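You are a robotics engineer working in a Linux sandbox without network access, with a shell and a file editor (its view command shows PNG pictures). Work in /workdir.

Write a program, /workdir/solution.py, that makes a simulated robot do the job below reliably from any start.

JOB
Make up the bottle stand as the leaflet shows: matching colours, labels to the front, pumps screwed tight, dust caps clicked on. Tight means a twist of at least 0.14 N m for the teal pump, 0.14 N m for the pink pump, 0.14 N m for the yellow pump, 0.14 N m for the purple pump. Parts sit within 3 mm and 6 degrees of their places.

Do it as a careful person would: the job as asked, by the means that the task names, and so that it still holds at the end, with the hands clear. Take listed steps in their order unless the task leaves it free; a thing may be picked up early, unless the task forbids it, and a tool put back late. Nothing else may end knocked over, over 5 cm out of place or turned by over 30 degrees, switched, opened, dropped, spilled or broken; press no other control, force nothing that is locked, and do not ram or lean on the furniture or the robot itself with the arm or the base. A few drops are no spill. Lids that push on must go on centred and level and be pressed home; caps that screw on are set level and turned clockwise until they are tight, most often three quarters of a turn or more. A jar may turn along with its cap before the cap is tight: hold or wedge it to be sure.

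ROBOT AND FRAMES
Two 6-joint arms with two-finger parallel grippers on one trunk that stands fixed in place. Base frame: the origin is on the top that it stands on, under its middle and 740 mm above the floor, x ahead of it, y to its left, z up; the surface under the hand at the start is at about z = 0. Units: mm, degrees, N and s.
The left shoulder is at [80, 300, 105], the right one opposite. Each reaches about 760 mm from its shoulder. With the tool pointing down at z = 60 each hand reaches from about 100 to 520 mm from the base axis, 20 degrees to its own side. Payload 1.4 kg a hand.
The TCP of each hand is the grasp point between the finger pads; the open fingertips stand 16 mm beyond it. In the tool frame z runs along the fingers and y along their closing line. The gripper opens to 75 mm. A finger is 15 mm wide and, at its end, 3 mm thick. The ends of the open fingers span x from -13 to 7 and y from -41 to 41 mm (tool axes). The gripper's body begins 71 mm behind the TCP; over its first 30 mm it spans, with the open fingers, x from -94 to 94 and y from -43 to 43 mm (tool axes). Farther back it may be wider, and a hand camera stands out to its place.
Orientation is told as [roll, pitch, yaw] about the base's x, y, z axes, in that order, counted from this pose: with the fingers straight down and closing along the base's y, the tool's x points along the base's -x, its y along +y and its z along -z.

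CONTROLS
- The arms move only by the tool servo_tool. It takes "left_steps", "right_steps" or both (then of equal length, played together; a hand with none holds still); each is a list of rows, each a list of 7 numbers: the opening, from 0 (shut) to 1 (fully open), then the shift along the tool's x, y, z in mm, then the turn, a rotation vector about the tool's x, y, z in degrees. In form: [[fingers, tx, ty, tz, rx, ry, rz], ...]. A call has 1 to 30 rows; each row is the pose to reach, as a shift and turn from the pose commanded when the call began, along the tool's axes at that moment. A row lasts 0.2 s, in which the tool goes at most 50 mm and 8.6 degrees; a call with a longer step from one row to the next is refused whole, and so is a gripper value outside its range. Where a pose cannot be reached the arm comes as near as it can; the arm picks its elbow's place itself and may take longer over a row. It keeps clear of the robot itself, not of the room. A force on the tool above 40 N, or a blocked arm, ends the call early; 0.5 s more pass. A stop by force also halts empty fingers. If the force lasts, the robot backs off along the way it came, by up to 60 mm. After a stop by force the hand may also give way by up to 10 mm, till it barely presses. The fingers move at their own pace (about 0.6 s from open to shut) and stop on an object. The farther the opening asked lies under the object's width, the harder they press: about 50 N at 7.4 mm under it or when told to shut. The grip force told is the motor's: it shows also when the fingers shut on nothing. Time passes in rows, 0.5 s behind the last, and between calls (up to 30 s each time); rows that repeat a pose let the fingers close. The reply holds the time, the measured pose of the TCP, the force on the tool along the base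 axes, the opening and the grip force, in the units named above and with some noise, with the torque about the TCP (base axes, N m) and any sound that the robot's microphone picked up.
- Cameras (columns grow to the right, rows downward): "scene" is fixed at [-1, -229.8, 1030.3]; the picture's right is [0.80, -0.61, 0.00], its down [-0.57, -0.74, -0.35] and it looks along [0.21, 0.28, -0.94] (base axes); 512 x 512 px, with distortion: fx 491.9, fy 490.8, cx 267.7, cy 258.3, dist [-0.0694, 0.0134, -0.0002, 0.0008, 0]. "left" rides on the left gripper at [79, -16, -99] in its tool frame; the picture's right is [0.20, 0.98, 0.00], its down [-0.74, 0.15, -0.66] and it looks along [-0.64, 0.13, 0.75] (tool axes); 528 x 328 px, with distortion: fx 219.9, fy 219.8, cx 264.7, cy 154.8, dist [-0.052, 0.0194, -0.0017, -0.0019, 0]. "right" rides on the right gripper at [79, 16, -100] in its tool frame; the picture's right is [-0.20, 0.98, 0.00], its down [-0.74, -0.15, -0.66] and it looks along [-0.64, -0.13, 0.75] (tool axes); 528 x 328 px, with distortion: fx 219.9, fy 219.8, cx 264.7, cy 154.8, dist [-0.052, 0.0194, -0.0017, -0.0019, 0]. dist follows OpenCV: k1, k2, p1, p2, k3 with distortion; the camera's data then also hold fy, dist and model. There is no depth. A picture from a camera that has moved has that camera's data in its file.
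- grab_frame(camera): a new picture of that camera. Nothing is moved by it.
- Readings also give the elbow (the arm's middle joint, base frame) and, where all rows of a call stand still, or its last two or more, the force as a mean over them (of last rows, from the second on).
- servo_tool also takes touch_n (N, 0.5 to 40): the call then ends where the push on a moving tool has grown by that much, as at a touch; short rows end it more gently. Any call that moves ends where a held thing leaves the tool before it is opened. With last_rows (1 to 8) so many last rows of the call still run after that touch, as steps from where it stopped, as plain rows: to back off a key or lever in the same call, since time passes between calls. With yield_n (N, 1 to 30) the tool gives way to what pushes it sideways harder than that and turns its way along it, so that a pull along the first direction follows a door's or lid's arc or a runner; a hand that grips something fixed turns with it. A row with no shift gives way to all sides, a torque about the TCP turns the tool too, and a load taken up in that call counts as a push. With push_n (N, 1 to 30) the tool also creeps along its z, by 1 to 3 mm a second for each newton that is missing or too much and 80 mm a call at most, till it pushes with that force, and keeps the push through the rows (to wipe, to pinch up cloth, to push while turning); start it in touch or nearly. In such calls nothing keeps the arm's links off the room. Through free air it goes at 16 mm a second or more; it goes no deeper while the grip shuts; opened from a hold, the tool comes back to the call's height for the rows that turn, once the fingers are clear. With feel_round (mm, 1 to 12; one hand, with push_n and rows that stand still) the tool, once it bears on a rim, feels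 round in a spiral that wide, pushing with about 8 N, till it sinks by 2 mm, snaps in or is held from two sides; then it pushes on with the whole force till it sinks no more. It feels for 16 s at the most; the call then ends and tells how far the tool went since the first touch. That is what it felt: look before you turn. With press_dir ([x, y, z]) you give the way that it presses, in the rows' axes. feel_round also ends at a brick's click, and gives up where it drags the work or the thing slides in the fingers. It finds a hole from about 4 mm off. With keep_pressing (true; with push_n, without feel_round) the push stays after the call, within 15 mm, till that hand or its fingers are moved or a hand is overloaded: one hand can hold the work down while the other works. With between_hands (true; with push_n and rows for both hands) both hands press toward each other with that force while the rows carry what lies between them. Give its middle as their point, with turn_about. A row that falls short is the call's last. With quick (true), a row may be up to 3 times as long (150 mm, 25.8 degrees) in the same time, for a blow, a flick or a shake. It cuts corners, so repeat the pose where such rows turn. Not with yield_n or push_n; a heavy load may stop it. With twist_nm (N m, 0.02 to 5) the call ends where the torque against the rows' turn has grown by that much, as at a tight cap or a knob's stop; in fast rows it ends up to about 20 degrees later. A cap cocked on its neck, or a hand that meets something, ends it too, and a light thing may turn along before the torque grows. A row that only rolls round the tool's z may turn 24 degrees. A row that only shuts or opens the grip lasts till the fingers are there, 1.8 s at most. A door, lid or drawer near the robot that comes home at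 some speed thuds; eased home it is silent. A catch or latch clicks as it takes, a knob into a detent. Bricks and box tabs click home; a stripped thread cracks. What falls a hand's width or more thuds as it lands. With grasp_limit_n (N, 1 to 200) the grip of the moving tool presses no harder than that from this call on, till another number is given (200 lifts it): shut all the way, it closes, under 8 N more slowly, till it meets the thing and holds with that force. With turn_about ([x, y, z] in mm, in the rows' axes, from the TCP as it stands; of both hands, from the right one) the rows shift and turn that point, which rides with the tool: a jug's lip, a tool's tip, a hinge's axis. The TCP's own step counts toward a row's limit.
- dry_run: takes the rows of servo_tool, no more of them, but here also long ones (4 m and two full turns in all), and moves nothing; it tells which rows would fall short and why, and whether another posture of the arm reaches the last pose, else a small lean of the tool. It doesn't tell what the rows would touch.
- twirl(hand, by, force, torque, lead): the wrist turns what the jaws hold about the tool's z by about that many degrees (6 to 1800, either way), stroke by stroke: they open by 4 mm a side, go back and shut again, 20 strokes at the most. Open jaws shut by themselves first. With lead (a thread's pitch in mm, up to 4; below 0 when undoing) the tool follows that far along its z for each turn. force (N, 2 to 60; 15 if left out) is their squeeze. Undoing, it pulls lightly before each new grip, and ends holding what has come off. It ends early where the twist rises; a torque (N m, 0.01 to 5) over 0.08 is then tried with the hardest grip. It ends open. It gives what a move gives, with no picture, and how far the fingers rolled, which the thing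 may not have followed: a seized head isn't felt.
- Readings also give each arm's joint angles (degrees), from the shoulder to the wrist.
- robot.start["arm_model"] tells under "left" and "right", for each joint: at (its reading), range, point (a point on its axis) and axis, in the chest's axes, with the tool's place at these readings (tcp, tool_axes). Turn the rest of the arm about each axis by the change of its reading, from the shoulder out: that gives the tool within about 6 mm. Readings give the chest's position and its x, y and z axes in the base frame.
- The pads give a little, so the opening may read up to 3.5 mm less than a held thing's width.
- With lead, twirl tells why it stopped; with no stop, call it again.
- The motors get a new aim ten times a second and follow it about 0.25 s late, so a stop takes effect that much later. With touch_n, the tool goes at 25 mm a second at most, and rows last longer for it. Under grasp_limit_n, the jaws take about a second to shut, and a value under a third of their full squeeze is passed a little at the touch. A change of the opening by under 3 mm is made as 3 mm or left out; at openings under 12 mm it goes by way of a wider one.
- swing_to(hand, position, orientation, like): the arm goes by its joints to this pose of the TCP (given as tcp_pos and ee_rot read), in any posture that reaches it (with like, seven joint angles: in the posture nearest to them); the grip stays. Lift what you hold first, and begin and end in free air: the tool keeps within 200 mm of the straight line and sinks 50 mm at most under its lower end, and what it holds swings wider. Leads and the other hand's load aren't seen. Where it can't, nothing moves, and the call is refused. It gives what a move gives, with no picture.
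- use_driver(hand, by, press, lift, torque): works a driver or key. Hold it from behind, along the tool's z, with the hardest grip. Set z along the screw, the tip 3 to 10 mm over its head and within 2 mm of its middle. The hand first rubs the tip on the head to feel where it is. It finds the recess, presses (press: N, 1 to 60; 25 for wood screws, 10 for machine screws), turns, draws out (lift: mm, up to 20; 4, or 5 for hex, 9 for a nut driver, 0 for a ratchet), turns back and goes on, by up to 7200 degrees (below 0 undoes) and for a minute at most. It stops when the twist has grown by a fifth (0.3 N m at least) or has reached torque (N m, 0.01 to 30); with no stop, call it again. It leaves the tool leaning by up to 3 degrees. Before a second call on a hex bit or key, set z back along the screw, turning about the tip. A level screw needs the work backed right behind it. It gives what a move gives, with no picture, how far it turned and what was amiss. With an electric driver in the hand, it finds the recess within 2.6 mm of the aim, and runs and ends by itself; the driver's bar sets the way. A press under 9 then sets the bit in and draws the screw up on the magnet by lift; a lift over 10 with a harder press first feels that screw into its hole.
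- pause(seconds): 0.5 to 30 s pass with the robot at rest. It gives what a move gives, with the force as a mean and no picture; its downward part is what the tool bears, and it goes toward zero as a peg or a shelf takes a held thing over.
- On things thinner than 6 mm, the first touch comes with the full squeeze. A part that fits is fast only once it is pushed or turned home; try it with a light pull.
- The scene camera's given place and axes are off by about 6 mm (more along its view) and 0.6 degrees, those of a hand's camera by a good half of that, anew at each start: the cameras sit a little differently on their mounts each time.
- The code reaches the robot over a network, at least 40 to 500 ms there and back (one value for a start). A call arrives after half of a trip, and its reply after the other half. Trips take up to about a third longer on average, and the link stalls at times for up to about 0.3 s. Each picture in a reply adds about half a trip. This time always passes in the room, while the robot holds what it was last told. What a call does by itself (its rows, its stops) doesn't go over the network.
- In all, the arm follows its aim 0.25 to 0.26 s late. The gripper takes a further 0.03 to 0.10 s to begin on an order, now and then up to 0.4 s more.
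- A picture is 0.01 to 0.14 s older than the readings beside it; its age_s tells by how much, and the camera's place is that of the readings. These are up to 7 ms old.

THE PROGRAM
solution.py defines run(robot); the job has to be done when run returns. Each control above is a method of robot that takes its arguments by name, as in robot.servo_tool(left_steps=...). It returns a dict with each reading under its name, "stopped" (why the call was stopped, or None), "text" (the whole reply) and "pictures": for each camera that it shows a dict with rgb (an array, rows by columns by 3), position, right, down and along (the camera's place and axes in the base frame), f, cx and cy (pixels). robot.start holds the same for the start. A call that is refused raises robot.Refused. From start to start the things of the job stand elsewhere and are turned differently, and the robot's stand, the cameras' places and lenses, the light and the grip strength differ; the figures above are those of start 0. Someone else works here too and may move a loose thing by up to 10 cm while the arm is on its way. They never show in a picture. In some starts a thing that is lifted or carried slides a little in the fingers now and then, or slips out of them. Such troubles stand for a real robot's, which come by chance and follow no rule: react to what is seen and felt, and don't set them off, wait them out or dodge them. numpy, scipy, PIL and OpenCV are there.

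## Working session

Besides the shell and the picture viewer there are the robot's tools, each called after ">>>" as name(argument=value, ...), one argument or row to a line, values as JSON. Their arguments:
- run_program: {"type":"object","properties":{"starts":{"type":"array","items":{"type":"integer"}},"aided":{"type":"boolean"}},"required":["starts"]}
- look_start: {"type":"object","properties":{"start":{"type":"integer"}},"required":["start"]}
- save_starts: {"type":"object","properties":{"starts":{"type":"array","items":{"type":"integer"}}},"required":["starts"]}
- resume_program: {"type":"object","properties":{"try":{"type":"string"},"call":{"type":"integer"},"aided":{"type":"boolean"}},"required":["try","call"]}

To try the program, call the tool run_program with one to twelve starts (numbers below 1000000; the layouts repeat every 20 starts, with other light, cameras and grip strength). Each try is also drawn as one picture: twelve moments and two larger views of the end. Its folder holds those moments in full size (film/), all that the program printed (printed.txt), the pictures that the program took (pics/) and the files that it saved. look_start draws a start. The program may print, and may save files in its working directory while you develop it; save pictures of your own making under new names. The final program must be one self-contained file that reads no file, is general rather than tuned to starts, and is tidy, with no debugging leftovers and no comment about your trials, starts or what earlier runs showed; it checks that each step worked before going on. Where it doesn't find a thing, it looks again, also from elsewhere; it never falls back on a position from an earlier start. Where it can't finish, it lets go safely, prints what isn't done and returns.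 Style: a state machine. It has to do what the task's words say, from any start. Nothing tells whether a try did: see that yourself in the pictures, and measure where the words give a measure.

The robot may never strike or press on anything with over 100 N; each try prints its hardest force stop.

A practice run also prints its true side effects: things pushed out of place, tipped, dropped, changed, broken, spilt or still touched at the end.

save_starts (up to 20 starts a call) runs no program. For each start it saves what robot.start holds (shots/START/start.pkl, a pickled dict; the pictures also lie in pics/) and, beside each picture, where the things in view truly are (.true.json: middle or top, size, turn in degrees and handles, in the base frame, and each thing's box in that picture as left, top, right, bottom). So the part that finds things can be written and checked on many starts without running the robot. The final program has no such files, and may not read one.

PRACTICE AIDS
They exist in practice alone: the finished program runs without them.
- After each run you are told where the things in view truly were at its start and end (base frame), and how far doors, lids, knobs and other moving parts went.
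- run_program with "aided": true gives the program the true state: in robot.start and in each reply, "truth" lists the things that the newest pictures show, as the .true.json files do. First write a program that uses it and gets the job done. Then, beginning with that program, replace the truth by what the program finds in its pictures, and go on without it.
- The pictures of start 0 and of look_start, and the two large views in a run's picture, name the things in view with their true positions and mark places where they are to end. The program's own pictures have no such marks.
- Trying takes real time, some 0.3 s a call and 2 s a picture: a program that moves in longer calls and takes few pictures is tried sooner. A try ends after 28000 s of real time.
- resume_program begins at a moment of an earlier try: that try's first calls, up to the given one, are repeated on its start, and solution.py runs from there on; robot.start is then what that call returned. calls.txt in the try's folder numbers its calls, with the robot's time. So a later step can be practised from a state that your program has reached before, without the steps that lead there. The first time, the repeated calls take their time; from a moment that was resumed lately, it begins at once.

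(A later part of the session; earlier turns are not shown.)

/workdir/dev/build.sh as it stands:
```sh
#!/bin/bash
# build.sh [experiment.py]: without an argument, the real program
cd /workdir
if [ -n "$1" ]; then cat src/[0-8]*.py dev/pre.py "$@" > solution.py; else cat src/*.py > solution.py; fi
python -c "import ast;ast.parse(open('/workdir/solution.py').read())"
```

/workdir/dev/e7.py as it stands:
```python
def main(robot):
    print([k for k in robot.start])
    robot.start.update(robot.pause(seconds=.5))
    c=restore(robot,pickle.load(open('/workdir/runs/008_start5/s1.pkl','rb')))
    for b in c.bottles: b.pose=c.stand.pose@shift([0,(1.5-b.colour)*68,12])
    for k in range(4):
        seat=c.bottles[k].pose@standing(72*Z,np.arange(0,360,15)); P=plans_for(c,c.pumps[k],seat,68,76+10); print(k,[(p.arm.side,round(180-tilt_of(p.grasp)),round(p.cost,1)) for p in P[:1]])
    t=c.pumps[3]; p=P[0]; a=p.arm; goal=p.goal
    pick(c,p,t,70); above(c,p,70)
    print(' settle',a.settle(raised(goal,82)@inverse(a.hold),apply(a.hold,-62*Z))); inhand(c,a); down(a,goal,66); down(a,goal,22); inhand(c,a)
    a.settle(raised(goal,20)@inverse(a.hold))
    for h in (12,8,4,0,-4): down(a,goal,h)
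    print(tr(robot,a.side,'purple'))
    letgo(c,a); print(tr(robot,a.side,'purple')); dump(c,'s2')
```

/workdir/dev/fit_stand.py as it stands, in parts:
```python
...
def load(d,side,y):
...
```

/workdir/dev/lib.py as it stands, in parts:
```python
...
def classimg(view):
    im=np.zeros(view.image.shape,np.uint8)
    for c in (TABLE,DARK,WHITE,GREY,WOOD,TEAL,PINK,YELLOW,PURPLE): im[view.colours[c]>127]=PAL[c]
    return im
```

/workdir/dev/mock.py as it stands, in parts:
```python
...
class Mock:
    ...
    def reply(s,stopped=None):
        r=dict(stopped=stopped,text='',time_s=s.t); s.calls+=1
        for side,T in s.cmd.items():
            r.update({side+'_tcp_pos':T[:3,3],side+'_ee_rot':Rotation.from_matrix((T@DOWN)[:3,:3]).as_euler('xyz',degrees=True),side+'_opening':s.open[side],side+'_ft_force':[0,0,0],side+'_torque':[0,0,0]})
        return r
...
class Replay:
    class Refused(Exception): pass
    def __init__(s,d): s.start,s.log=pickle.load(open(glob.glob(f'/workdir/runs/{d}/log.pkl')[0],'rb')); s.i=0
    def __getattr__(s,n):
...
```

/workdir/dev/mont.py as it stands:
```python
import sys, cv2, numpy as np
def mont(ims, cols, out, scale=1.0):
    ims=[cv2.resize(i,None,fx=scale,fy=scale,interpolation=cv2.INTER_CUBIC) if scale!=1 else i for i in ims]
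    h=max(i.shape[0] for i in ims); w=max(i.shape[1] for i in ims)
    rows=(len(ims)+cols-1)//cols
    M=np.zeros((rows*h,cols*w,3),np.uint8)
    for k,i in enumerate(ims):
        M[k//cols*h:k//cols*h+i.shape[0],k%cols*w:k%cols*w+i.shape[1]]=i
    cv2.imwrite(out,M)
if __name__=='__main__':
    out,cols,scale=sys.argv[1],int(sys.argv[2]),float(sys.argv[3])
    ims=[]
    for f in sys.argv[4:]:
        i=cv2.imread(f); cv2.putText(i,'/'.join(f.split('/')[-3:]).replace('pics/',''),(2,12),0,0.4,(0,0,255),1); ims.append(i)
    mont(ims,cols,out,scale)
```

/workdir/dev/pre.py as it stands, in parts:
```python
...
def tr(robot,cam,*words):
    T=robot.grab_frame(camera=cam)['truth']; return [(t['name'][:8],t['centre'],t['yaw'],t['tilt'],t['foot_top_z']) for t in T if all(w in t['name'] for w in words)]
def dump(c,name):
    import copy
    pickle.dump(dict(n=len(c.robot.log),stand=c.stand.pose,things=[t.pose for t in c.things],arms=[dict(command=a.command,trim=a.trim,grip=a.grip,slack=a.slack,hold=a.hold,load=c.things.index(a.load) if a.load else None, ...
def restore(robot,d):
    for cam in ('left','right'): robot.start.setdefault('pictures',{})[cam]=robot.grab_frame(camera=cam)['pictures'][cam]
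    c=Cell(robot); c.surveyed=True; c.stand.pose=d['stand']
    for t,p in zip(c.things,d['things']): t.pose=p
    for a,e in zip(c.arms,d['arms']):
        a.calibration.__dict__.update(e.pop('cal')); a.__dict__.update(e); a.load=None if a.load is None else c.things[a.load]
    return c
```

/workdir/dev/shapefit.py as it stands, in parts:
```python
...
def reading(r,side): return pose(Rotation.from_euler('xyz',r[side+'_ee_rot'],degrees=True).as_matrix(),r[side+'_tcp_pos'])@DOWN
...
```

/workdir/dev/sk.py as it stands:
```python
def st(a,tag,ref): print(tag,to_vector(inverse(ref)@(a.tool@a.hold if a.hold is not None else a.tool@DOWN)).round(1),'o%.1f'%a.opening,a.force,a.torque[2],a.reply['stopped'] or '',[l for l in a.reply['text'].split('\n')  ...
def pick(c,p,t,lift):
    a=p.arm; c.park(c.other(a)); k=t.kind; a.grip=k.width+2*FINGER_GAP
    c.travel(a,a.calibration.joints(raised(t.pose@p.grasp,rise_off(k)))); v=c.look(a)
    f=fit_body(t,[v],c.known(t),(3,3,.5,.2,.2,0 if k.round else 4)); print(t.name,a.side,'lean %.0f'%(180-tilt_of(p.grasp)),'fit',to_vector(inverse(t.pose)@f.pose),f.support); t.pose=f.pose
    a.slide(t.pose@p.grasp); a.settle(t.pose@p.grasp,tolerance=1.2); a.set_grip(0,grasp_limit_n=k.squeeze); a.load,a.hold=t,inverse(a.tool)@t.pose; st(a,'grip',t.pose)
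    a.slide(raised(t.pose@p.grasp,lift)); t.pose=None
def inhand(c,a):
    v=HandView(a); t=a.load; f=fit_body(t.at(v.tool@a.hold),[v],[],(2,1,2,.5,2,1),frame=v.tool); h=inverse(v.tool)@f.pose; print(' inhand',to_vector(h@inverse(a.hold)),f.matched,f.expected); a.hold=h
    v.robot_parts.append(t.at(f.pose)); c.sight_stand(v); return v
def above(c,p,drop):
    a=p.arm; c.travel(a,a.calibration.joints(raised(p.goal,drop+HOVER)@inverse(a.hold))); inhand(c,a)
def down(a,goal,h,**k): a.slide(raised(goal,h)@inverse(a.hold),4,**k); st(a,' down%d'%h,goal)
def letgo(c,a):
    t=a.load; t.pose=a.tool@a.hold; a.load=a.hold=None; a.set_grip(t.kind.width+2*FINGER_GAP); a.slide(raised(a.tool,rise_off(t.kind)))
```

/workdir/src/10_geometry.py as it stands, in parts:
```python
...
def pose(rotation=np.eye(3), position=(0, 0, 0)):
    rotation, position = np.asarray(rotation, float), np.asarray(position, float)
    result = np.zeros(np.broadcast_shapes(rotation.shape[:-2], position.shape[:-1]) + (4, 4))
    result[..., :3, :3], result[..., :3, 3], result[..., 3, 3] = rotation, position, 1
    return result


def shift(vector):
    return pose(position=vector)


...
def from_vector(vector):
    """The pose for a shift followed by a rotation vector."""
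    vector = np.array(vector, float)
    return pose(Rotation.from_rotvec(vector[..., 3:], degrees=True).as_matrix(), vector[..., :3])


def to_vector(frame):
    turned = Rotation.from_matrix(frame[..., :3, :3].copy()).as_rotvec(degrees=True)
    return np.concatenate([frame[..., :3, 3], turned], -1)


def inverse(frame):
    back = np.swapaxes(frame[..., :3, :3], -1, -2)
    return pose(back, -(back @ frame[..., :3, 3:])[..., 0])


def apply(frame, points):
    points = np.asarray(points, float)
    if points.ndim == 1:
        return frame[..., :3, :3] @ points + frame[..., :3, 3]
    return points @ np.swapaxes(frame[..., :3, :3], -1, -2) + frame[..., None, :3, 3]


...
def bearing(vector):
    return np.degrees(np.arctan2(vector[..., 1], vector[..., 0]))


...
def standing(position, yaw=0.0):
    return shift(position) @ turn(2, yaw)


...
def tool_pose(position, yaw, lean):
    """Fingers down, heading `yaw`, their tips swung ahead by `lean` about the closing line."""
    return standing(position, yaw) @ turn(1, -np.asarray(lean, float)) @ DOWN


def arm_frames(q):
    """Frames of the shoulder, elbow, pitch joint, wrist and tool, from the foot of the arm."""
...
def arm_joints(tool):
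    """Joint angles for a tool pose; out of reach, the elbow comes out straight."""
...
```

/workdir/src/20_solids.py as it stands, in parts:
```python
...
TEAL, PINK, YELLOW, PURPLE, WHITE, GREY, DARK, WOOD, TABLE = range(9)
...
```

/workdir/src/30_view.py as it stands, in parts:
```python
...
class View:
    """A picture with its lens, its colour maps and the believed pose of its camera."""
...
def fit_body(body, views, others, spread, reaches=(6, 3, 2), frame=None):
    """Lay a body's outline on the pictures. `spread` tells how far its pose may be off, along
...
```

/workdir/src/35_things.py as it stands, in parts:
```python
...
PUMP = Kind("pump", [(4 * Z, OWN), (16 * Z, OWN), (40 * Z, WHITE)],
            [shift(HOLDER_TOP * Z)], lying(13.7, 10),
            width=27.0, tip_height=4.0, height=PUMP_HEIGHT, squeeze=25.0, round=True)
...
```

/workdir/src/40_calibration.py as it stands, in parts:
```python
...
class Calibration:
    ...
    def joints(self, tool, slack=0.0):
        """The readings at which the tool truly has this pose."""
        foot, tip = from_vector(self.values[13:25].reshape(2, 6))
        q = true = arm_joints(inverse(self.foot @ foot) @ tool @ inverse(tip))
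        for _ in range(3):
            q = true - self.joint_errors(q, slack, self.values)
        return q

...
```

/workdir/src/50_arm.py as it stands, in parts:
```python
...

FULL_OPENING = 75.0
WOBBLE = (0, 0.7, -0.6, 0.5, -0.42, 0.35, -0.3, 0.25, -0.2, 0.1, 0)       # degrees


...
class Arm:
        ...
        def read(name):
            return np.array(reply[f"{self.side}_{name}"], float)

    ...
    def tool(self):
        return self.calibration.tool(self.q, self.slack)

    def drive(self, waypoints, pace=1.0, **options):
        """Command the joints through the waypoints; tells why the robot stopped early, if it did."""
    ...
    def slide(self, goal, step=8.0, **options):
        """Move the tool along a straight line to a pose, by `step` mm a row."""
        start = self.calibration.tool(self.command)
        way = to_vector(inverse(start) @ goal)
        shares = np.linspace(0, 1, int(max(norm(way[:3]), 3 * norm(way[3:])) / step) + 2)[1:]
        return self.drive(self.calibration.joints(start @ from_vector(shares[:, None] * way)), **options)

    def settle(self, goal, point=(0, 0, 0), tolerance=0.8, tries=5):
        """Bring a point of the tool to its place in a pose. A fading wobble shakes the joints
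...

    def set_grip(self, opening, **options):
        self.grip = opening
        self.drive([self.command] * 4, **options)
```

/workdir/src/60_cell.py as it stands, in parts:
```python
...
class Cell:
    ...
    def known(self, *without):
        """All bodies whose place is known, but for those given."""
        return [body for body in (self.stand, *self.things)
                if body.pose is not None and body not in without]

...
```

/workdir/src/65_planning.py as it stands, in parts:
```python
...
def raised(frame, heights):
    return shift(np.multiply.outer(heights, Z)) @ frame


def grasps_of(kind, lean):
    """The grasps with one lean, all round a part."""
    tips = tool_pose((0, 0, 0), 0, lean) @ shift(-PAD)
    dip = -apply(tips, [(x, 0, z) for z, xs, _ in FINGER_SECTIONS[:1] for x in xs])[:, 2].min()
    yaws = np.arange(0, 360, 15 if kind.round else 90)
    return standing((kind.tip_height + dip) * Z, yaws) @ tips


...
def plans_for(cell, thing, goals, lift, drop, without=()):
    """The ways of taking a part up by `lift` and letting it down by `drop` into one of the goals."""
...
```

>>> resume_program(
  try="009_start5",
  call=193,
  aided=true,
)

```text
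start 5: the program ran to its end; ended at 507 s after 56 calls; force stops 0; side effects: none; picture: runs/011_start5/film.png
truly, at the start (base frame, mm): teal refill bottle middle [473.0, 283.0, 43.0], turned -60.0 degrees; pink refill bottle middle [215.0, 223.0, 43.0], turned -140.0 degrees; yellow refill bottle middle [302.0, 238.0, 43.0], turned -105.0 degrees; purple refill bottle middle [443.0, 112.0, 43.0], turned -121.0 degrees; teal pump middle [301.0, -210.0, 69.0], turned -91.0 degrees; dust cap middle [238.0, -324.0, 17.0], turned -35.0 degrees; pink pump middle [192.0, -208.0, 69.0], turned -91.0 degrees; yellow pump middle [356.0, -211.0, 69.0], turned -91.0 degrees; dust cap middle [385.0, -342.0, 17.0], turned -112.0 degrees; purple pump middle [247.0, -209.0, 69.0], turned -91.0 degrees; dust cap middle [301.0, -401.0, 17.0], turned -100.0 degrees; pump holder middle [274.0, -210.0, 38.0], turned -1.0 degrees; bottle stand middle [312.0, 0.0, 17.0], turned -90.0 degrees; bottle stand leaflet middle [594.0, 6.0, 133.0], turned -91.0 degrees
truly, at the end (base frame, mm): teal refill bottle middle [320.0, 102.0, 55.0], turned -89.0 degrees; pink refill bottle middle [320.0, 34.0, 55.0], turned -90.0 degrees; yellow refill bottle middle [320.0, -34.0, 55.0], turned -90.0 degrees; purple refill bottle middle [320.0, -102.0, 55.0], turned -91.0 degrees; teal pump middle [301.0, -210.0, 69.0], turned -91.0 degrees; dust cap middle [238.0, -324.0, 17.0], turned -35.0 degrees; pink pump middle [192.0, -208.0, 69.0], turned -91.0 degrees; purple pump middle [320.0, -102.0, 78.0], turned -46.0 degrees; pump holder middle [274.0, -210.0, 38.0], turned -1.0 degrees; bottle stand middle [312.0, 0.0, 17.0], turned -90.0 degrees; bottle stand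 leaflet middle [594.0, 6.0, 133.0], turned -91.0 degrees
grip [  1.1  -2.3  20.1   0.   -0.1 106.3] o26.5 [ 0.7  0.2 -0.8] 0.01  
35 [-1.5 -2.4 20.  -0.3  0.  72.2] o26.5 [-2.2 -2.5 -0.5] 0.1  
0 [-2.5 -1.5 19.7 -0.1 -0.4 37. ] o26.5 [1.3 2.8 2.3] 0.03  
-35 [-2.3  0.4 19.7 -0.3 -0.2  2.2] o26.5 [0.8 0.4 0.6] 0.07  
-70 [ -2.2   1.3  19.5  -0.1  -0.3 -33.1] o26.5 [ 2.2 -0.2  3.3] 0.05  
[('purple r', [320.0, -102.0, 55.0], -91.0, 1, [12.0, 99.0]), ('purple p', [319.0, -102.0, 82.0], 149.0, 1, [27.0, 137.0])]
grip [  1.2  -2.7  18.6  -0.1  -0.  106. ] o25.9 [-0.1  0.  -0.3] -0.01  
35 [-1.4 -2.2 18.4 -0.3 -0.4 72. ] o25.9 [-1.4 -0.5 -0.2] 0.07  
0 [-1.9 -1.2 18.2 -0.2 -0.3 36.9] o25.9 [-3.  -2.9 -0.4] 0.03  
-35 [-1.8  0.3 17.9  0.1 -0.4  2. ] o25.9 [0.5 0.4 0. ] 0.07  
-70 [ -1.5   1.6  17.9  -0.3  -0.5 -33.2] o25.9 [2.1 0.7 0.9] 0.06  
[('purple r', [320.0, -102.0, 55.0], -92.0, 0, [12.0, 98.0]), ('purple p', [320.0, -102.0, 81.0], 11.0, 0, [26.0, 135.0])]
grip [  0.8  -2.7  17.5   0.1  -0.  106.1] o26.2 [0.3 0.  0.6] 0.01  
35 [-1.8 -1.7 17.2 -0.2 -0.1 72. ] o26.2 [-1.8 -2.6  0. ] 0.05  
0 [-2.8 -1.  17.2 -0.3 -0.4 37.3] o26.2 [-0.4 -0.4  1.3] 0.07  
-35 [-2.3  0.4 16.8 -0.3  0.   1.8] o26.2 [-1.6 -0.9 -0.1] 0.11  
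-70 [ -1.7   1.5  16.6  -0.3  -0.1 -32.9] o26.2 [1.1 0.9 2.1] 0.09  
[('purple r', [320.0, -102.0, 55.0], -91.0, 1, [12.0, 98.0]), ('purple p', [319.0, -102.0, 80.0], -128.0, 1, [25.0, 135.0])]
grip [  0.6  -2.9  17.4  -0.    0.1 106.1] o26.2 [-0.3 -0.9 -0.8] 0.01  
35 [-1.6 -2.3 16.8 -0.3 -0.1 72.2] o26.2 [-2.1 -2.5  0.4] 0.06  
0 [-3.  -1.1 16.8 -0.3 -0.3 37.2] o26.2 [-0.1 -1.1 -0.1] 0.06  
-35 [-3.1  1.4 16.5 -0.2 -0.1  2.3] o26.2 [-1. -2.  0.] 0.08  
-70 [ -2.2   1.8  16.7  -0.1  -0.2 -33.3] o26.2 [2.5 1.6 2.8] 0.05  
[('purple r', [320.0, -102.0, 55.0], -92.0, 1, [12.0, 98.0]), ('purple p', [319.0, -102.0, 79.0], 94.0, 1, [24.0, 133.0])]
grip [  1.4  -2.8  16.4  -0.2   0.1 106.1] o25.9 [-0.8 -1.3  0.3] 0.03  
35 [-1.4 -1.8 16.6 -0.5 -0.5 72.3] o25.9 [-1.  -0.6 -0.1] 0.08  
0 [-2.2 -0.8 16.3 -0.4 -0.6 37.2] o25.9 [0.6 0.6 0.9] 0.06  
-35 [-2.1  0.5 15.8 -0.2 -0.4  2.1] o25.9 [1.1 1.2 1.8] 0.07  
-70 [ -2.3   1.8  16.1  -0.1  -0.3 -33.1] o25.9 [2.6 0.5 3.5] 0.09  
[('purple r', [320.0, -102.0, 55.0], -91.0, 1, [12.0, 99.0]), ('purple p', [319.0, -102.0, 78.0], -46.0, 1, [23.0, 133.0])]
[{'name': 'purple pump', 'centre': [320.0, -102.0, 78.0], 'size': [27.0, 27.0, 109.0], 'yaw': -46.0, 'tilt': 0, 'foot_top_z': [23.0, 132.0]}]
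```

```bash
cd /workdir && cat > dev/e9.py <<'E'
def main(robot):
    c=restore(robot,pickle.load(open('/workdir/runs/009_start5/s2.pkl','rb'))); t=c.pumps[3]; a=c.arms[1]; a.command=a.q; a.trim*=0
    P=c.bottles[3].pose@shift(73*Z); t.pose=P; h=bearing(P[:3,3]-a.foot[:3,3]); g=grasps_of(PUMP,0)[0]
    G=lambda y,z=0: P@standing(z*Z,h+y)@g
    a.grip=45; z=0
    for F in (8,8,12,20,50):
        a.settle(G(70,z)); a.set_grip(0,grasp_limit_n=F); out=[]
        for y in range(50,-71,-20):
            a.drive(a.calibration.joints(np.array([G(u,z-2) for u in np.linspace(y+14,y,3)]))+a.trim); p=tr(robot,a.side,'purple p')
            out.append('%.2f/%s%s'%(a.torque[2],p and int(p[0][2]),[l for l in a.reply['text'].split('\n') if not l.startswith(('left','right','chest','time'))] or ''))
        print(F,a.reply['right_finger_force'],*out,tr(robot,a.side,'purple'),tr(robot,a.side,'stand')[0][1:3])
        a.set_grip(45); a.drive(a.calibration.joints(np.array([G(u,z) for u in np.linspace(-63,70,20)]))+a.trim)
E
dev/build.sh dev/sk.py dev/e9.py
```

```text
(no output)
```

>>> resume_program(
  try="011_start5",
  call=249,
  aided=true,
)

```text
start 5: the program ran to its end; ended at 657 s after 108 calls; force stops 0; side effects: none; picture: runs/012_start5/film.png
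truly, at the start (base frame, mm): teal refill bottle middle [473.0, 283.0, 43.0], turned -60.0 degrees; pink refill bottle middle [215.0, 223.0, 43.0], turned -140.0 degrees; yellow refill bottle middle [302.0, 238.0, 43.0], turned -105.0 degrees; purple refill bottle middle [443.0, 112.0, 43.0], turned -121.0 degrees; teal pump middle [301.0, -210.0, 69.0], turned -91.0 degrees; dust cap middle [238.0, -324.0, 17.0], turned -35.0 degrees; pink pump middle [192.0, -208.0, 69.0], turned -91.0 degrees; yellow pump middle [356.0, -211.0, 69.0], turned -91.0 degrees; dust cap middle [385.0, -342.0, 17.0], turned -112.0 degrees; purple pump middle [247.0, -209.0, 69.0], turned -91.0 degrees; dust cap middle [301.0, -401.0, 17.0], turned -100.0 degrees; pump holder middle [274.0, -210.0, 38.0], turned -1.0 degrees; bottle stand middle [312.0, 0.0, 17.0], turned -90.0 degrees; bottle stand leaflet middle [594.0, 6.0, 133.0], turned -91.0 degrees
truly, at the end (base frame, mm): teal refill bottle middle [320.0, 102.0, 55.0], turned -90.0 degrees; pink refill bottle middle [320.0, 34.0, 55.0], turned -90.0 degrees; yellow refill bottle middle [320.0, -34.0, 55.0], turned -90.0 degrees; purple refill bottle middle [320.0, -102.0, 55.0], turned -91.0 degrees; teal pump middle [301.0, -210.0, 69.0], turned -91.0 degrees; dust cap middle [238.0, -324.0, 17.0], turned -35.0 degrees; pink pump middle [192.0, -208.0, 69.0], turned -91.0 degrees; purple pump middle [320.0, -102.0, 75.0], turned -71.0 degrees; pump holder middle [274.0, -210.0, 38.0], turned -1.0 degrees; bottle stand middle [312.0, 0.0, 17.0], turned -90.0 degrees; bottle stand leaflet middle [594.0, 6.0, 133.0], turned -91.0 degrees
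8 7.4 0.10/-65 0.07/-85 0.03/-105 0.04/-125 0.05/-145 0.08/-165 0.05/175 [('purple r', [320.0, -102.0, 55.0], -92.0, 0, [12.0, 98.0]), ('purple p', [320.0, -102.0, 77.0], 175.0, 0, [22.0, 131.0])] ([312.0, 0.0, 17.0], -90.0)
8 4.0 0.04/160 0.11/142 0.05/122 0.07/102 0.05/83 0.06/63 0.08/43 [('purple r', [320.0, -102.0, 55.0], -92.0, 0, [12.0, 98.0]), ('purple p', [320.0, -102.0, 76.0], 43.0, 0, [21.0, 130.0])] ([312.0, 0.0, 17.0], -90.0)
12 11.4 0.12/24 0.08/4 0.03/-16 0.07/-36 0.15/-55 0.11/-58 0.15/-60 [('purple r', [320.0, -102.0, 55.0], -92.0, 0, [12.0, 98.0]), ('purple p', [320.0, -102.0, 75.0], -60.0, 0, [21.0, 130.0])] ([312.0, 0.0, 17.0], -90.0)
20 16.7 0.29/-72 0.12/-72 0.25/-72 0.28/-72 0.09/-72 0.23/-72 0.27/-72 [('purple r', [320.0, -102.0, 55.0], -92.0, 0, [12.0, 98.0]), ('purple p', [320.0, -102.0, 75.0], -72.0, 0, [21.0, 130.0])] ([312.0, 0.0, 17.0], -90.0)
50 44.2 0.61/-72 0.43/-72 0.72/-72 0.61/-72 0.45/-72 0.70/-72 0.70/-72 [('purple r', [320.0, -102.0, 55.0], -92.0, 0, [12.0, 98.0]), ('purple p', [320.0, -102.0, 75.0], -72.0, 0, [20.0, 130.0])] ([312.0, 0.0, 17.0], -90.0)
```

```bash
cd /workdir
cat > dev/e10.py <<'E'
def main(robot):
    c=restore(robot,pickle.load(open('/workdir/runs/009_start5/s2.pkl','rb'))); t=c.pumps[3]; a=c.arms[1]; a.command=a.q; a.trim*=0
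    t.pose=c.bottles[3].pose@shift(70.5*Z); a.slide(raised(a.tool,60))
    seat=t.pose@standing(18*Z,np.arange(0,360,15)); cap=c.caps[0]; p=plans_for(c,cap,seat,30,45)[0]; goal=p.goal
    pick(c,p,cap,40); above(c,p,29); v=inhand(c,a)
    f=fit_body(t,[v],c.known(t),(1,1,1,.2,.2,0)); print(to_vector(inverse(t.pose)@f.pose),f.matched,f.expected)
    print(' settle',a.settle(raised(goal,34)@inverse(a.hold),a.hold[:3,3])); inhand(c,a)
    for h in (24,16,10): down(a,goal,h)
    a.settle(raised(goal,10)@inverse(a.hold),a.hold[:3,3]); inhand(c,a)
    for h in (5,0,-5,-10,-15,-20,-25,-30,0): down(a,goal,h); print([x[1:] for x in tr(robot,a.side,'cap') if x[1][2]>50])
    letgo(c,a); print([x[1:] for x in tr(robot,a.side,'cap') if x[1][2]>50]); dump(c,'s3')
E
dev/build.sh dev/sk.py dev/e10.py
```

```text
(no output)
```

>>> resume_program(
  try="012_start5",
  call=357,
  aided=true,
)

```text
start 5: the program ran to its end; ended at 714 s after 41 calls; force stops 0; side effects: none; picture: runs/013_start5/film.png
truly, at the start (base frame, mm): teal refill bottle middle [473.0, 283.0, 43.0], turned -60.0 degrees; pink refill bottle middle [215.0, 223.0, 43.0], turned -140.0 degrees; yellow refill bottle middle [302.0, 238.0, 43.0], turned -105.0 degrees; purple refill bottle middle [443.0, 112.0, 43.0], turned -121.0 degrees; teal pump middle [301.0, -210.0, 69.0], turned -91.0 degrees; dust cap middle [238.0, -324.0, 17.0], turned -35.0 degrees; pink pump middle [192.0, -208.0, 69.0], turned -91.0 degrees; yellow pump middle [356.0, -211.0, 69.0], turned -91.0 degrees; dust cap middle [385.0, -342.0, 17.0], turned -112.0 degrees; purple pump middle [247.0, -209.0, 69.0], turned -91.0 degrees; dust cap middle [301.0, -401.0, 17.0], turned -100.0 degrees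; pump holder middle [274.0, -210.0, 38.0], turned -1.0 degrees; bottle stand middle [312.0, 0.0, 17.0], turned -90.0 degrees; bottle stand leaflet middle [594.0, 6.0, 133.0], turned -91.0 degrees
truly, at the end (base frame, mm): teal refill bottle middle [320.0, 102.0, 55.0], turned -90.0 degrees; pink refill bottle middle [320.0, 34.0, 55.0], turned -90.0 degrees; yellow refill bottle middle [320.0, -34.0, 55.0], turned -90.0 degrees; purple refill bottle middle [320.0, -102.0, 55.0], turned -90.0 degrees; teal pump middle [301.0, -210.0, 69.0], turned -91.0 degrees; dust cap middle [320.0, -102.0, 119.0], turned -20.0 degrees; pink pump middle [192.0, -208.0, 69.0], turned -91.0 degrees; yellow pump middle [356.0, -211.0, 69.0], turned -91.0 degrees; purple pump middle [320.0, -102.0, 75.0], turned -70.0 degrees; dust cap middle [301.0, -401.0, 17.0], turned -100.0 degrees; pump holder middle [274.0, -210.0, 38.0], turned -1.0 degrees; bottle stand middle [312.0, 0.0, 17.0], turned -90.0 degrees; bottle stand leaflet middle [594.0, 6.0, 133.0], turned -91.0 degrees
dust cap right lean 8 fit [ 0.63  0.39 -0.13  0.01 -0.   -0.  ] 0.6756756756756757
grip [ 0.  0.  0. -0.  0.  0.] o27.0 [-0.7 -0.2 -0.8] 0.0  
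 inhand [ 0.21 -0.63 -0.97 -0.04  0.11  0.06] 25 35
 inhand [ 0.11 -0.03 -0.13 -0.1  -0.05  0.06] 24 35
[0.36 0.11 0.17 0.   0.01 0.  ] 37 43
 settle 0.777858499119456
 inhand [ 0.02 -0.19  0.03  0.06 -0.17 -0.02] 25 34
 down24 [-1.  -0.6 24.4 -0.1  0.2  0. ] o26.7 [0.8 0.6 0.9] 0.04  
 down16 [-0.8 -0.4 16.1 -0.1  0.2 -0. ] o26.7 [0.8 1.1 0.6] 0.02  
 down10 [-0.7 -0.3 10.3 -0.2  0.3 -0. ] o26.7 [0.  0.6 1.3] 0.04  
 inhand [ 0.42  0.08 -0.32 -0.08 -0.06  0.04] 29 34
 down5 [ 0.1 -0.4  7.3  0.1 -0.1  0. ] o26.7 [1.  1.5 2.3] -0.02  
[([319.0, -102.0, 125.0], -23.0, 0, [108.0, 141.0])]
 down0 [ 0.2 -0.1  1.8  0.  -0.1 -0. ] o26.7 [ 0.6 -0.1  1.9] 0.04  
[([319.0, -102.0, 119.0], -23.0, 0, [103.0, 136.0])]
 down-5 [ 0.3 -0.2  1.5  0.3 -0.8  0. ] o26.7 [0.8 0.7 3.9] 0.01  
[([319.0, -102.0, 119.0], -23.0, 1, [103.0, 136.0])]
 down-10 [ 0.7 -0.1  1.2  0.5 -1.1  0. ] o26.7 [0.4 0.4 7. ] 0.0  
[([319.0, -102.0, 119.0], -23.0, 1, [102.0, 136.0])]
 down-15 [ 1.3  0.2  0.7  0.7 -1.6  0. ] o26.7 [1.3 0.4 9.3] -0.02  
[([320.0, -102.0, 119.0], -23.0, 0, [103.0, 136.0])]
 down-20 [ 2.2  0.4 -0.7  0.8 -2.  -0. ] o26.7 [ 1.6  0.5 10.8] -0.03  
[([320.0, -101.0, 119.0], -25.0, 1, [103.0, 136.0])]
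 down-25 [ 2.5  0.8 -1.4  1.1 -2.5  0. ] o26.7 [-0.4  0.  12.1] 0.01  
[([320.0, -101.0, 119.0], -25.0, 1, [102.0, 136.0])]
 down-30 [ 3.8  1.1 -3.6  1.2 -3.   0.1] o26.5 [ 0.2  0.3 13.6] -0.03  
[([321.0, -101.0, 119.0], -27.0, 2, [102.0, 136.0])]
 down0 [-0.3 -0.6  1.   0.1 -0.3  0.1] o26.5 [-1.4  0.5 -0.4] 0.01  
[([318.0, -103.0, 122.0], -27.0, 4, [105.0, 140.0])]
[([320.0, -102.0, 119.0], -20.0, 0, [103.0, 136.0])]
dump s3 41
```

```bash
cd /workdir/dev && cat > t9.py <<'E'
from mock import *
from shapefit import reading
for d,side,foot in (('009_start5','right',-300),('013_start5','right',-300),('008_start5','left',300),('012_start5','right',-300)):
    start,log=pickle.load(open(f'/workdir/runs/{d}/log.pkl','rb')); C=reading(start,side); F=shift([-60,-foot,0]); D=[];T=[]; keys=set()
    for n,k,r in log:
        keys|=set(r)
        if side+'_steps' in k:
            C=C@from_vector(k[side+'_steps'][-1][1:]); q=arm_joints(F@reading(r,side)); P=arm_frames(q+np.vstack([0*q,1e-3*np.eye(6)]))[-1]
            J=np.c_[(P[1:,:3,3]-P[0,:3,3])/1000/np.radians(1e-3),to_vector(P[1:]@inverse(P[0]))[:,3:]/1e-3]
            D.append(arm_joints(F@C)-q); T.append(-J@np.r_[r[side+'_ft_force'],r[side+'_torque']])
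    D=np.array(D);T=np.array(T)
    print(d,[(round(np.polyfit(D[:,j],T[:,j],1)[0]*57.3,1),round(np.corrcoef(D[:,j],T[:,j])[0,1],2)) for j in range(6)].__repr__().replace('np.float64',''),[k for k in keys if not k.startswith(('left','right'))])
E
python t9.py; cd ..; ls runs/013_start5/pics | head -50 | tr '\n' ' '; python dev/mont.py tmp/a.png 3 1.3 $(ls runs/009_start5/pics/*right.png | sed -n '3p;4p;5p') $(ls runs/013_start5/pics/*right.png | sed -n '2p;5p;$p')
```

```text
009_start5 [((-11.5), (-0.21)), ((109.1), (0.76)), ((82.3), (0.87)), ((-15.4), (-0.42)), ((15.7), (0.47)), ((-4.5), (-0.43))] ['taken', 'stopped', 'chest axes', 'chest position', 'text', 'pictures', 'time_s', 'truth']
013_start5 [((-11.0), (-0.15)), ((82.7), (0.87)), ((71.0), (0.97)), ((-9.1), (-0.43)), ((-1.0), (-0.02)), ((1.9), (0.16))] ['taken', 'stopped', 'chest axes', 'chest position', 'text', 'pictures', 'time_s', 'truth']
008_start5 [((22.2), (0.43)), ((46.8), (0.52)), ((48.6), (0.6)), ((-2.4), (-0.05)), ((-8.1), (-0.26)), ((-1.5), (-0.08))] ['taken', 'stopped', 'chest axes', 'chest position', 'text', 'pictures', 'time_s', 'truth']
012_start5 [((30.1), (0.45)), ((-14.0), (-0.26)), ((51.9), (0.56)), ((-24.0), (-0.24)), ((3.5), (0.14)), ((9.4), (0.91))] ['taken', 'stopped', 'chest axes', 'chest position', 'text', 'pictures', 'time_s', 'truth']
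412_left.json 412_left.png 413_right.json 413_right.png 416_right.json 416_right.png 423_right.json 423_right.png 424_right.json 424_right.png 427_right.json 427_right.png 432_right.json 432_right.png 434_right.json 434_right.png 436_right.json 436_right.png 438_right.json 438_right.png 440_right.json 440_right.png 442_right.json 442_right.png 444_right.json 444_right.png 446_right.json 446_right.png 449_right.json 449_right.png 451_right.json 451_right.png 454_right.json 454_right.png 
```

View /workdir/tmp/a.png

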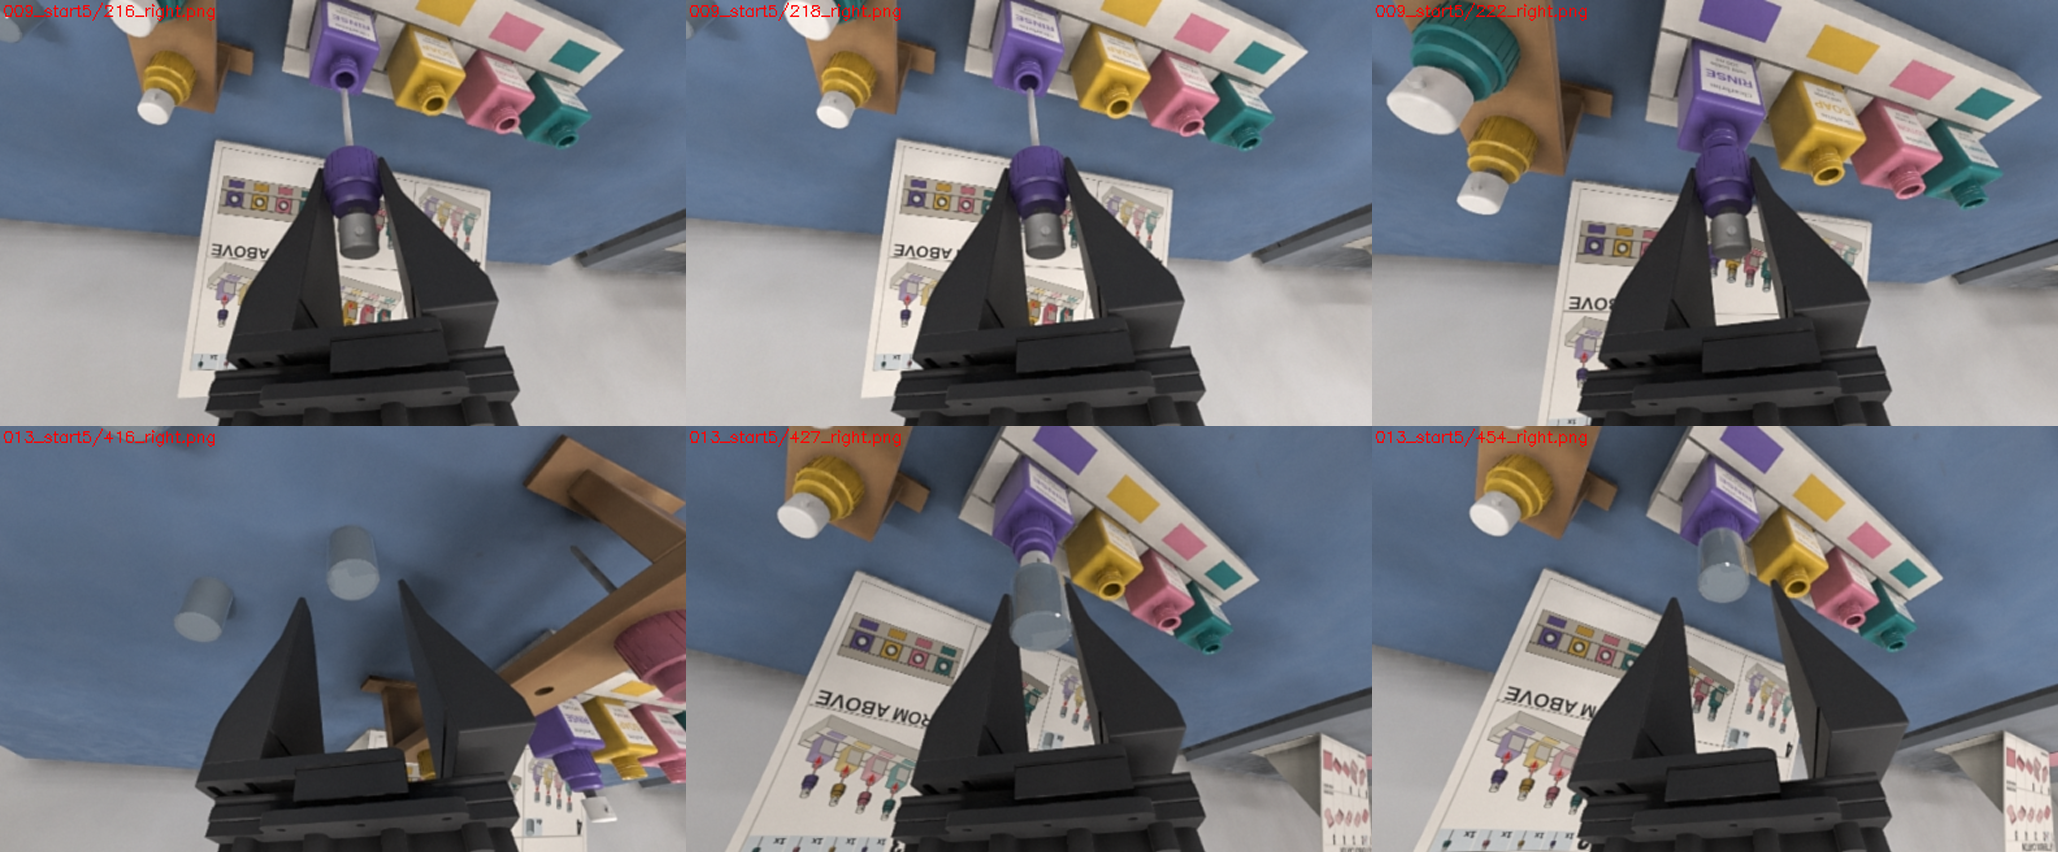

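```bash
cd /workdir && python - <<'E'
import pickle
s,l=pickle.load(open('runs/013_start5/log.pkl','rb'))
print({x.split(':')[0] for n,k,r in l for x in r['text'].split('\n')})
E
python - <<'E'
s=open('/workdir/src/50_arm.py').read()
s=s.replace('''    def set_grip(''','''    def give(self, q, force, point):
        """The degrees by which the joints give when a point of the tool presses with this force."""
        points = apply(self.calibration.tool(q + np.vstack([0 * q, 0.01 * np.eye(6)])), point)
        return np.degrees((points[1:] - points[0]) @ force / np.radians(10) / JOINT_STIFFNESS)

    def set_grip(''').replace("FULL_OPENING = 75.0\n","FULL_OPENING = 75.0\nJOINT_STIFFNESS = np.array([80.0, 80, 80, 10, 10, 10])      # N m per radian\n")
open('/workdir/src/50_arm.py','w').write(s)
E
cat > dev/e11.py <<'E'
def main(robot):
    c=restore(robot,pickle.load(open('/workdir/runs/013_start5/s3.pkl','rb'))); t=c.pumps[3]; a=c.arms[1]
    P=c.bottles[3].pose@shift(124*Z); h=bearing(P[:3,3]-a.foot[:3,3]); tip=np.array([0,0,16.]); G=P@tool_pose((0,0,0),h,0)@shift(-tip)
    a.set_grip(12,grasp_limit_n=200); a.slide(raised(G,15)); a.settle(raised(G,4),tip); q=a.calibration.joints(G)
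    for F in (3,8,12,16,20,24,28,32,15,0):
        a.drive(np.linspace(a.command,q+a.trim+a.give(q,-F*Z,tip),4)[1:]); st(a,F,P); print('   ',(a.command-a.q).round(1),[x[1:] for x in tr(robot,a.side,'cap') if x[1][2]>50])
    a.slide(raised(G,15)); a.set_grip(45); print([x[1:] for x in tr(robot,a.side,'cap') if x[1][2]>50])
E
dev/build.sh dev/sk.py dev/e11.py
```

```text
{'chest position', 'right_opening', 'right_torque', 'taken', 'left_elbow', 'left_finger_force', 'left_opening', 'time_s', 'left_ft_force', 'left_ee_rot', 'right_mean force', 'right_ee_rot', 'right_finger_force', 'left_torque', "right joints allow a turn about the tool's z of", 'right_tcp_pos', 'right_ft_force', 'right_elbow', 'chest axes', 'left_tcp_pos', 'left_mean force', 'left_joint angles', 'right_joint angles'}
```

>>> resume_program(
  try="013_start5",
  call=398,
  aided=true,
)

```text
start 5: the program ran to its end; ended at 743 s after 28 calls; force stops 0; side effects: none; picture: runs/014_start5/film.png
truly, at the start (base frame, mm): teal refill bottle middle [473.0, 283.0, 43.0], turned -60.0 degrees; pink refill bottle middle [215.0, 223.0, 43.0], turned -140.0 degrees; yellow refill bottle middle [302.0, 238.0, 43.0], turned -105.0 degrees; purple refill bottle middle [443.0, 112.0, 43.0], turned -121.0 degrees; teal pump middle [301.0, -210.0, 69.0], turned -91.0 degrees; dust cap middle [238.0, -324.0, 17.0], turned -35.0 degrees; pink pump middle [192.0, -208.0, 69.0], turned -91.0 degrees; yellow pump middle [356.0, -211.0, 69.0], turned -91.0 degrees; dust cap middle [385.0, -342.0, 17.0], turned -112.0 degrees; purple pump middle [247.0, -209.0, 69.0], turned -91.0 degrees; dust cap middle [301.0, -401.0, 17.0], turned -100.0 degrees; pump holder middle [274.0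, -210.0, 38.0], turned -1.0 degrees; bottle stand middle [312.0, 0.0, 17.0], turned -90.0 degrees; bottle stand leaflet middle [594.0, 6.0, 133.0], turned -91.0 degrees
truly, at the end (base frame, mm): teal refill bottle middle [320.0, 102.0, 55.0], turned -90.0 degrees; pink refill bottle middle [320.0, 34.0, 55.0], turned -90.0 degrees; yellow refill bottle middle [320.0, -34.0, 55.0], turned -90.0 degrees; purple refill bottle middle [320.0, -102.0, 55.0], turned -91.0 degrees; teal pump middle [301.0, -210.0, 69.0], turned -91.0 degrees; dust cap middle [320.0, -102.0, 118.0], turned -19.0 degrees; pink pump middle [192.0, -208.0, 69.0], turned -91.0 degrees; dust cap middle [189.0, -421.0, 17.0], turned -88.0 degrees; yellow pump middle [356.0, -211.0, 69.0], turned -91.0 degrees; dust cap middle [385.0, -342.0, 17.0], turned -112.0 degrees; purple pump middle [320.0, -102.0, 75.0], turned -71.0 degrees; pump holder middle [274.0, -210.0, 38.0], turned -1.0 degrees; bottle stand middle [312.0, 0.0, 17.0], turned -90.0 degrees; bottle stand leaflet middle [594.0, 6.0, 133.0], turned -91.0 degrees
3 [-0.1  0.2 17.   0.  -0.4 36.3] o11.9 [3.1 2.5 5.3] 0.05  
    [-0.1  1.3 -0.1 -0.4  0.1 -0.2] [([320.0, -102.0, 119.0], -19.0, 1, [103.0, 136.0])]
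8 [ 0.7  0.2 16.2 -0.  -0.2 36.2] o11.9 [0.3 0.4 6.9] -0.01  
    [ 0.1  2.1  0.9 -1.9  0.1 -0.2] [([320.0, -102.0, 119.0], -19.0, 0, [103.0, 136.0])]
12 [ 0.8  0.2 15.6 -0.1 -0.1 36.1] o11.9 [-1.1 -1.1 11.2] -0.03  
    [ 0.1  2.9  1.5 -2.9  0.  -0.1] [([320.0, -102.0, 119.0], -19.0, 1, [102.0, 136.0])]
16 [ 0.9  0.3 15.2 -0.1 -0.1 36.2] o11.9 [-1.7  0.4 14.9] -0.01  
    [ 0.1  3.7  2.  -3.8 -0.  -0.2] [([320.0, -102.0, 119.0], -19.0, 1, [102.0, 136.0])]
20 [ 0.9  0.7 13.8 -0.1 -0.1 36.2] o11.9 [-1.3 -0.8 17.5] 0.0  ['heard: snap']
    [-0.1  4.6  2.3 -4.6 -0.  -0.1] [([320.0, -102.0, 118.0], -19.0, 0, [102.0, 135.0])]
24 [ 1.1  0.9 13.3 -0.1  0.1 36.2] o11.9 [-1.6 -1.  20.5] 0.03  
    [-0.1  5.2  3.1 -5.8 -0.1 -0.1] [([320.0, -102.0, 118.0], -19.0, 0, [102.0, 135.0])]
28 [ 1.3  0.7 12.7 -0.1  0.1 36.2] o11.9 [-0.3  0.1 25.3] -0.03  
    [ 0.1  6.1  3.5 -6.7 -0.1 -0.2] [([320.0, -102.0, 118.0], -19.0, 0, [102.0, 135.0])]
32 [ 0.7  0.6 10.6 -0.2  0.5 36.2] o11.9 [-1.1 -1.2 26.8] 0.01  
    [-0.1  6.8  3.7 -7.6 -0.2 -0.1] [([320.0, -102.0, 118.0], -19.0, 0, [102.0, 135.0])]
15 [ 0.9  0.5 14.3 -0.1  0.  36.2] o11.9 [ 1.   0.7 15.1] 0.01  
    [-0.   3.4  1.8 -3.5 -0.  -0.2] [([320.0, -102.0, 118.0], -19.0, 0, [102.0, 135.0])]
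0 [ 0.   0.1 16.4 -0.   0.  36.3] o11.6 [-1.1 -1.6 -0.2] 0.0  
    [ 0.   0.3 -0.2 -0.   0.  -0.3] [([320.0, -102.0, 118.0], -19.0, 0, [102.0, 135.0])]
[([320.0, -102.0, 118.0], -19.0, 0, [102.0, 135.0])]
```

```bash
cd /workdir
cd dev && cat > t10.py <<'E'
from mock import *
V=[]
for d in ('007_start0','007_start4','007_start13','008_start5'):
    s,l=pickle.load(open(f'/workdir/runs/{d}/log.pkl','rb'))
    for n,k,r in l:
        if n=='grab_frame' and k['camera']!='scene':
            v=View(r['pictures'][k['camera']]); 
            if sum((v.colours[c]>127).mean() for c in range(4))>.015: V.append((np.median(v.image[v.colours[TABLE]>127],0),v))
V.sort(key=lambda x:x[0][2]); S=V[:2]+V[-7:-6]+V[-4:-3]+V[-2:]; print([x[0] for x in S])
mont([im[:230] for t,v in S for im in ((v.image[...,::-1]*255).astype(np.uint8),classimg(v))],4,'/workdir/tmp/a.png')
s,l=pickle.load(open(f'/workdir/runs/014_start5/log.pkl','rb')); print([(k,r[k]) for n,_,r in l for k in r if 'hear' in k])
E
python t10.py
```

```text
[array([0.31, 0.37, 0.45], dtype=float32), array([0.33, 0.4 , 0.47], dtype=float32), array([0.54, 0.63, 0.72], dtype=float32), array([0.51, 0.62, 0.73], dtype=float32), array([0.53, 0.64, 0.75], dtype=float32), array([0.56, 0.67, 0.78], dtype=float32)]
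[('heard', 'snap')]
```

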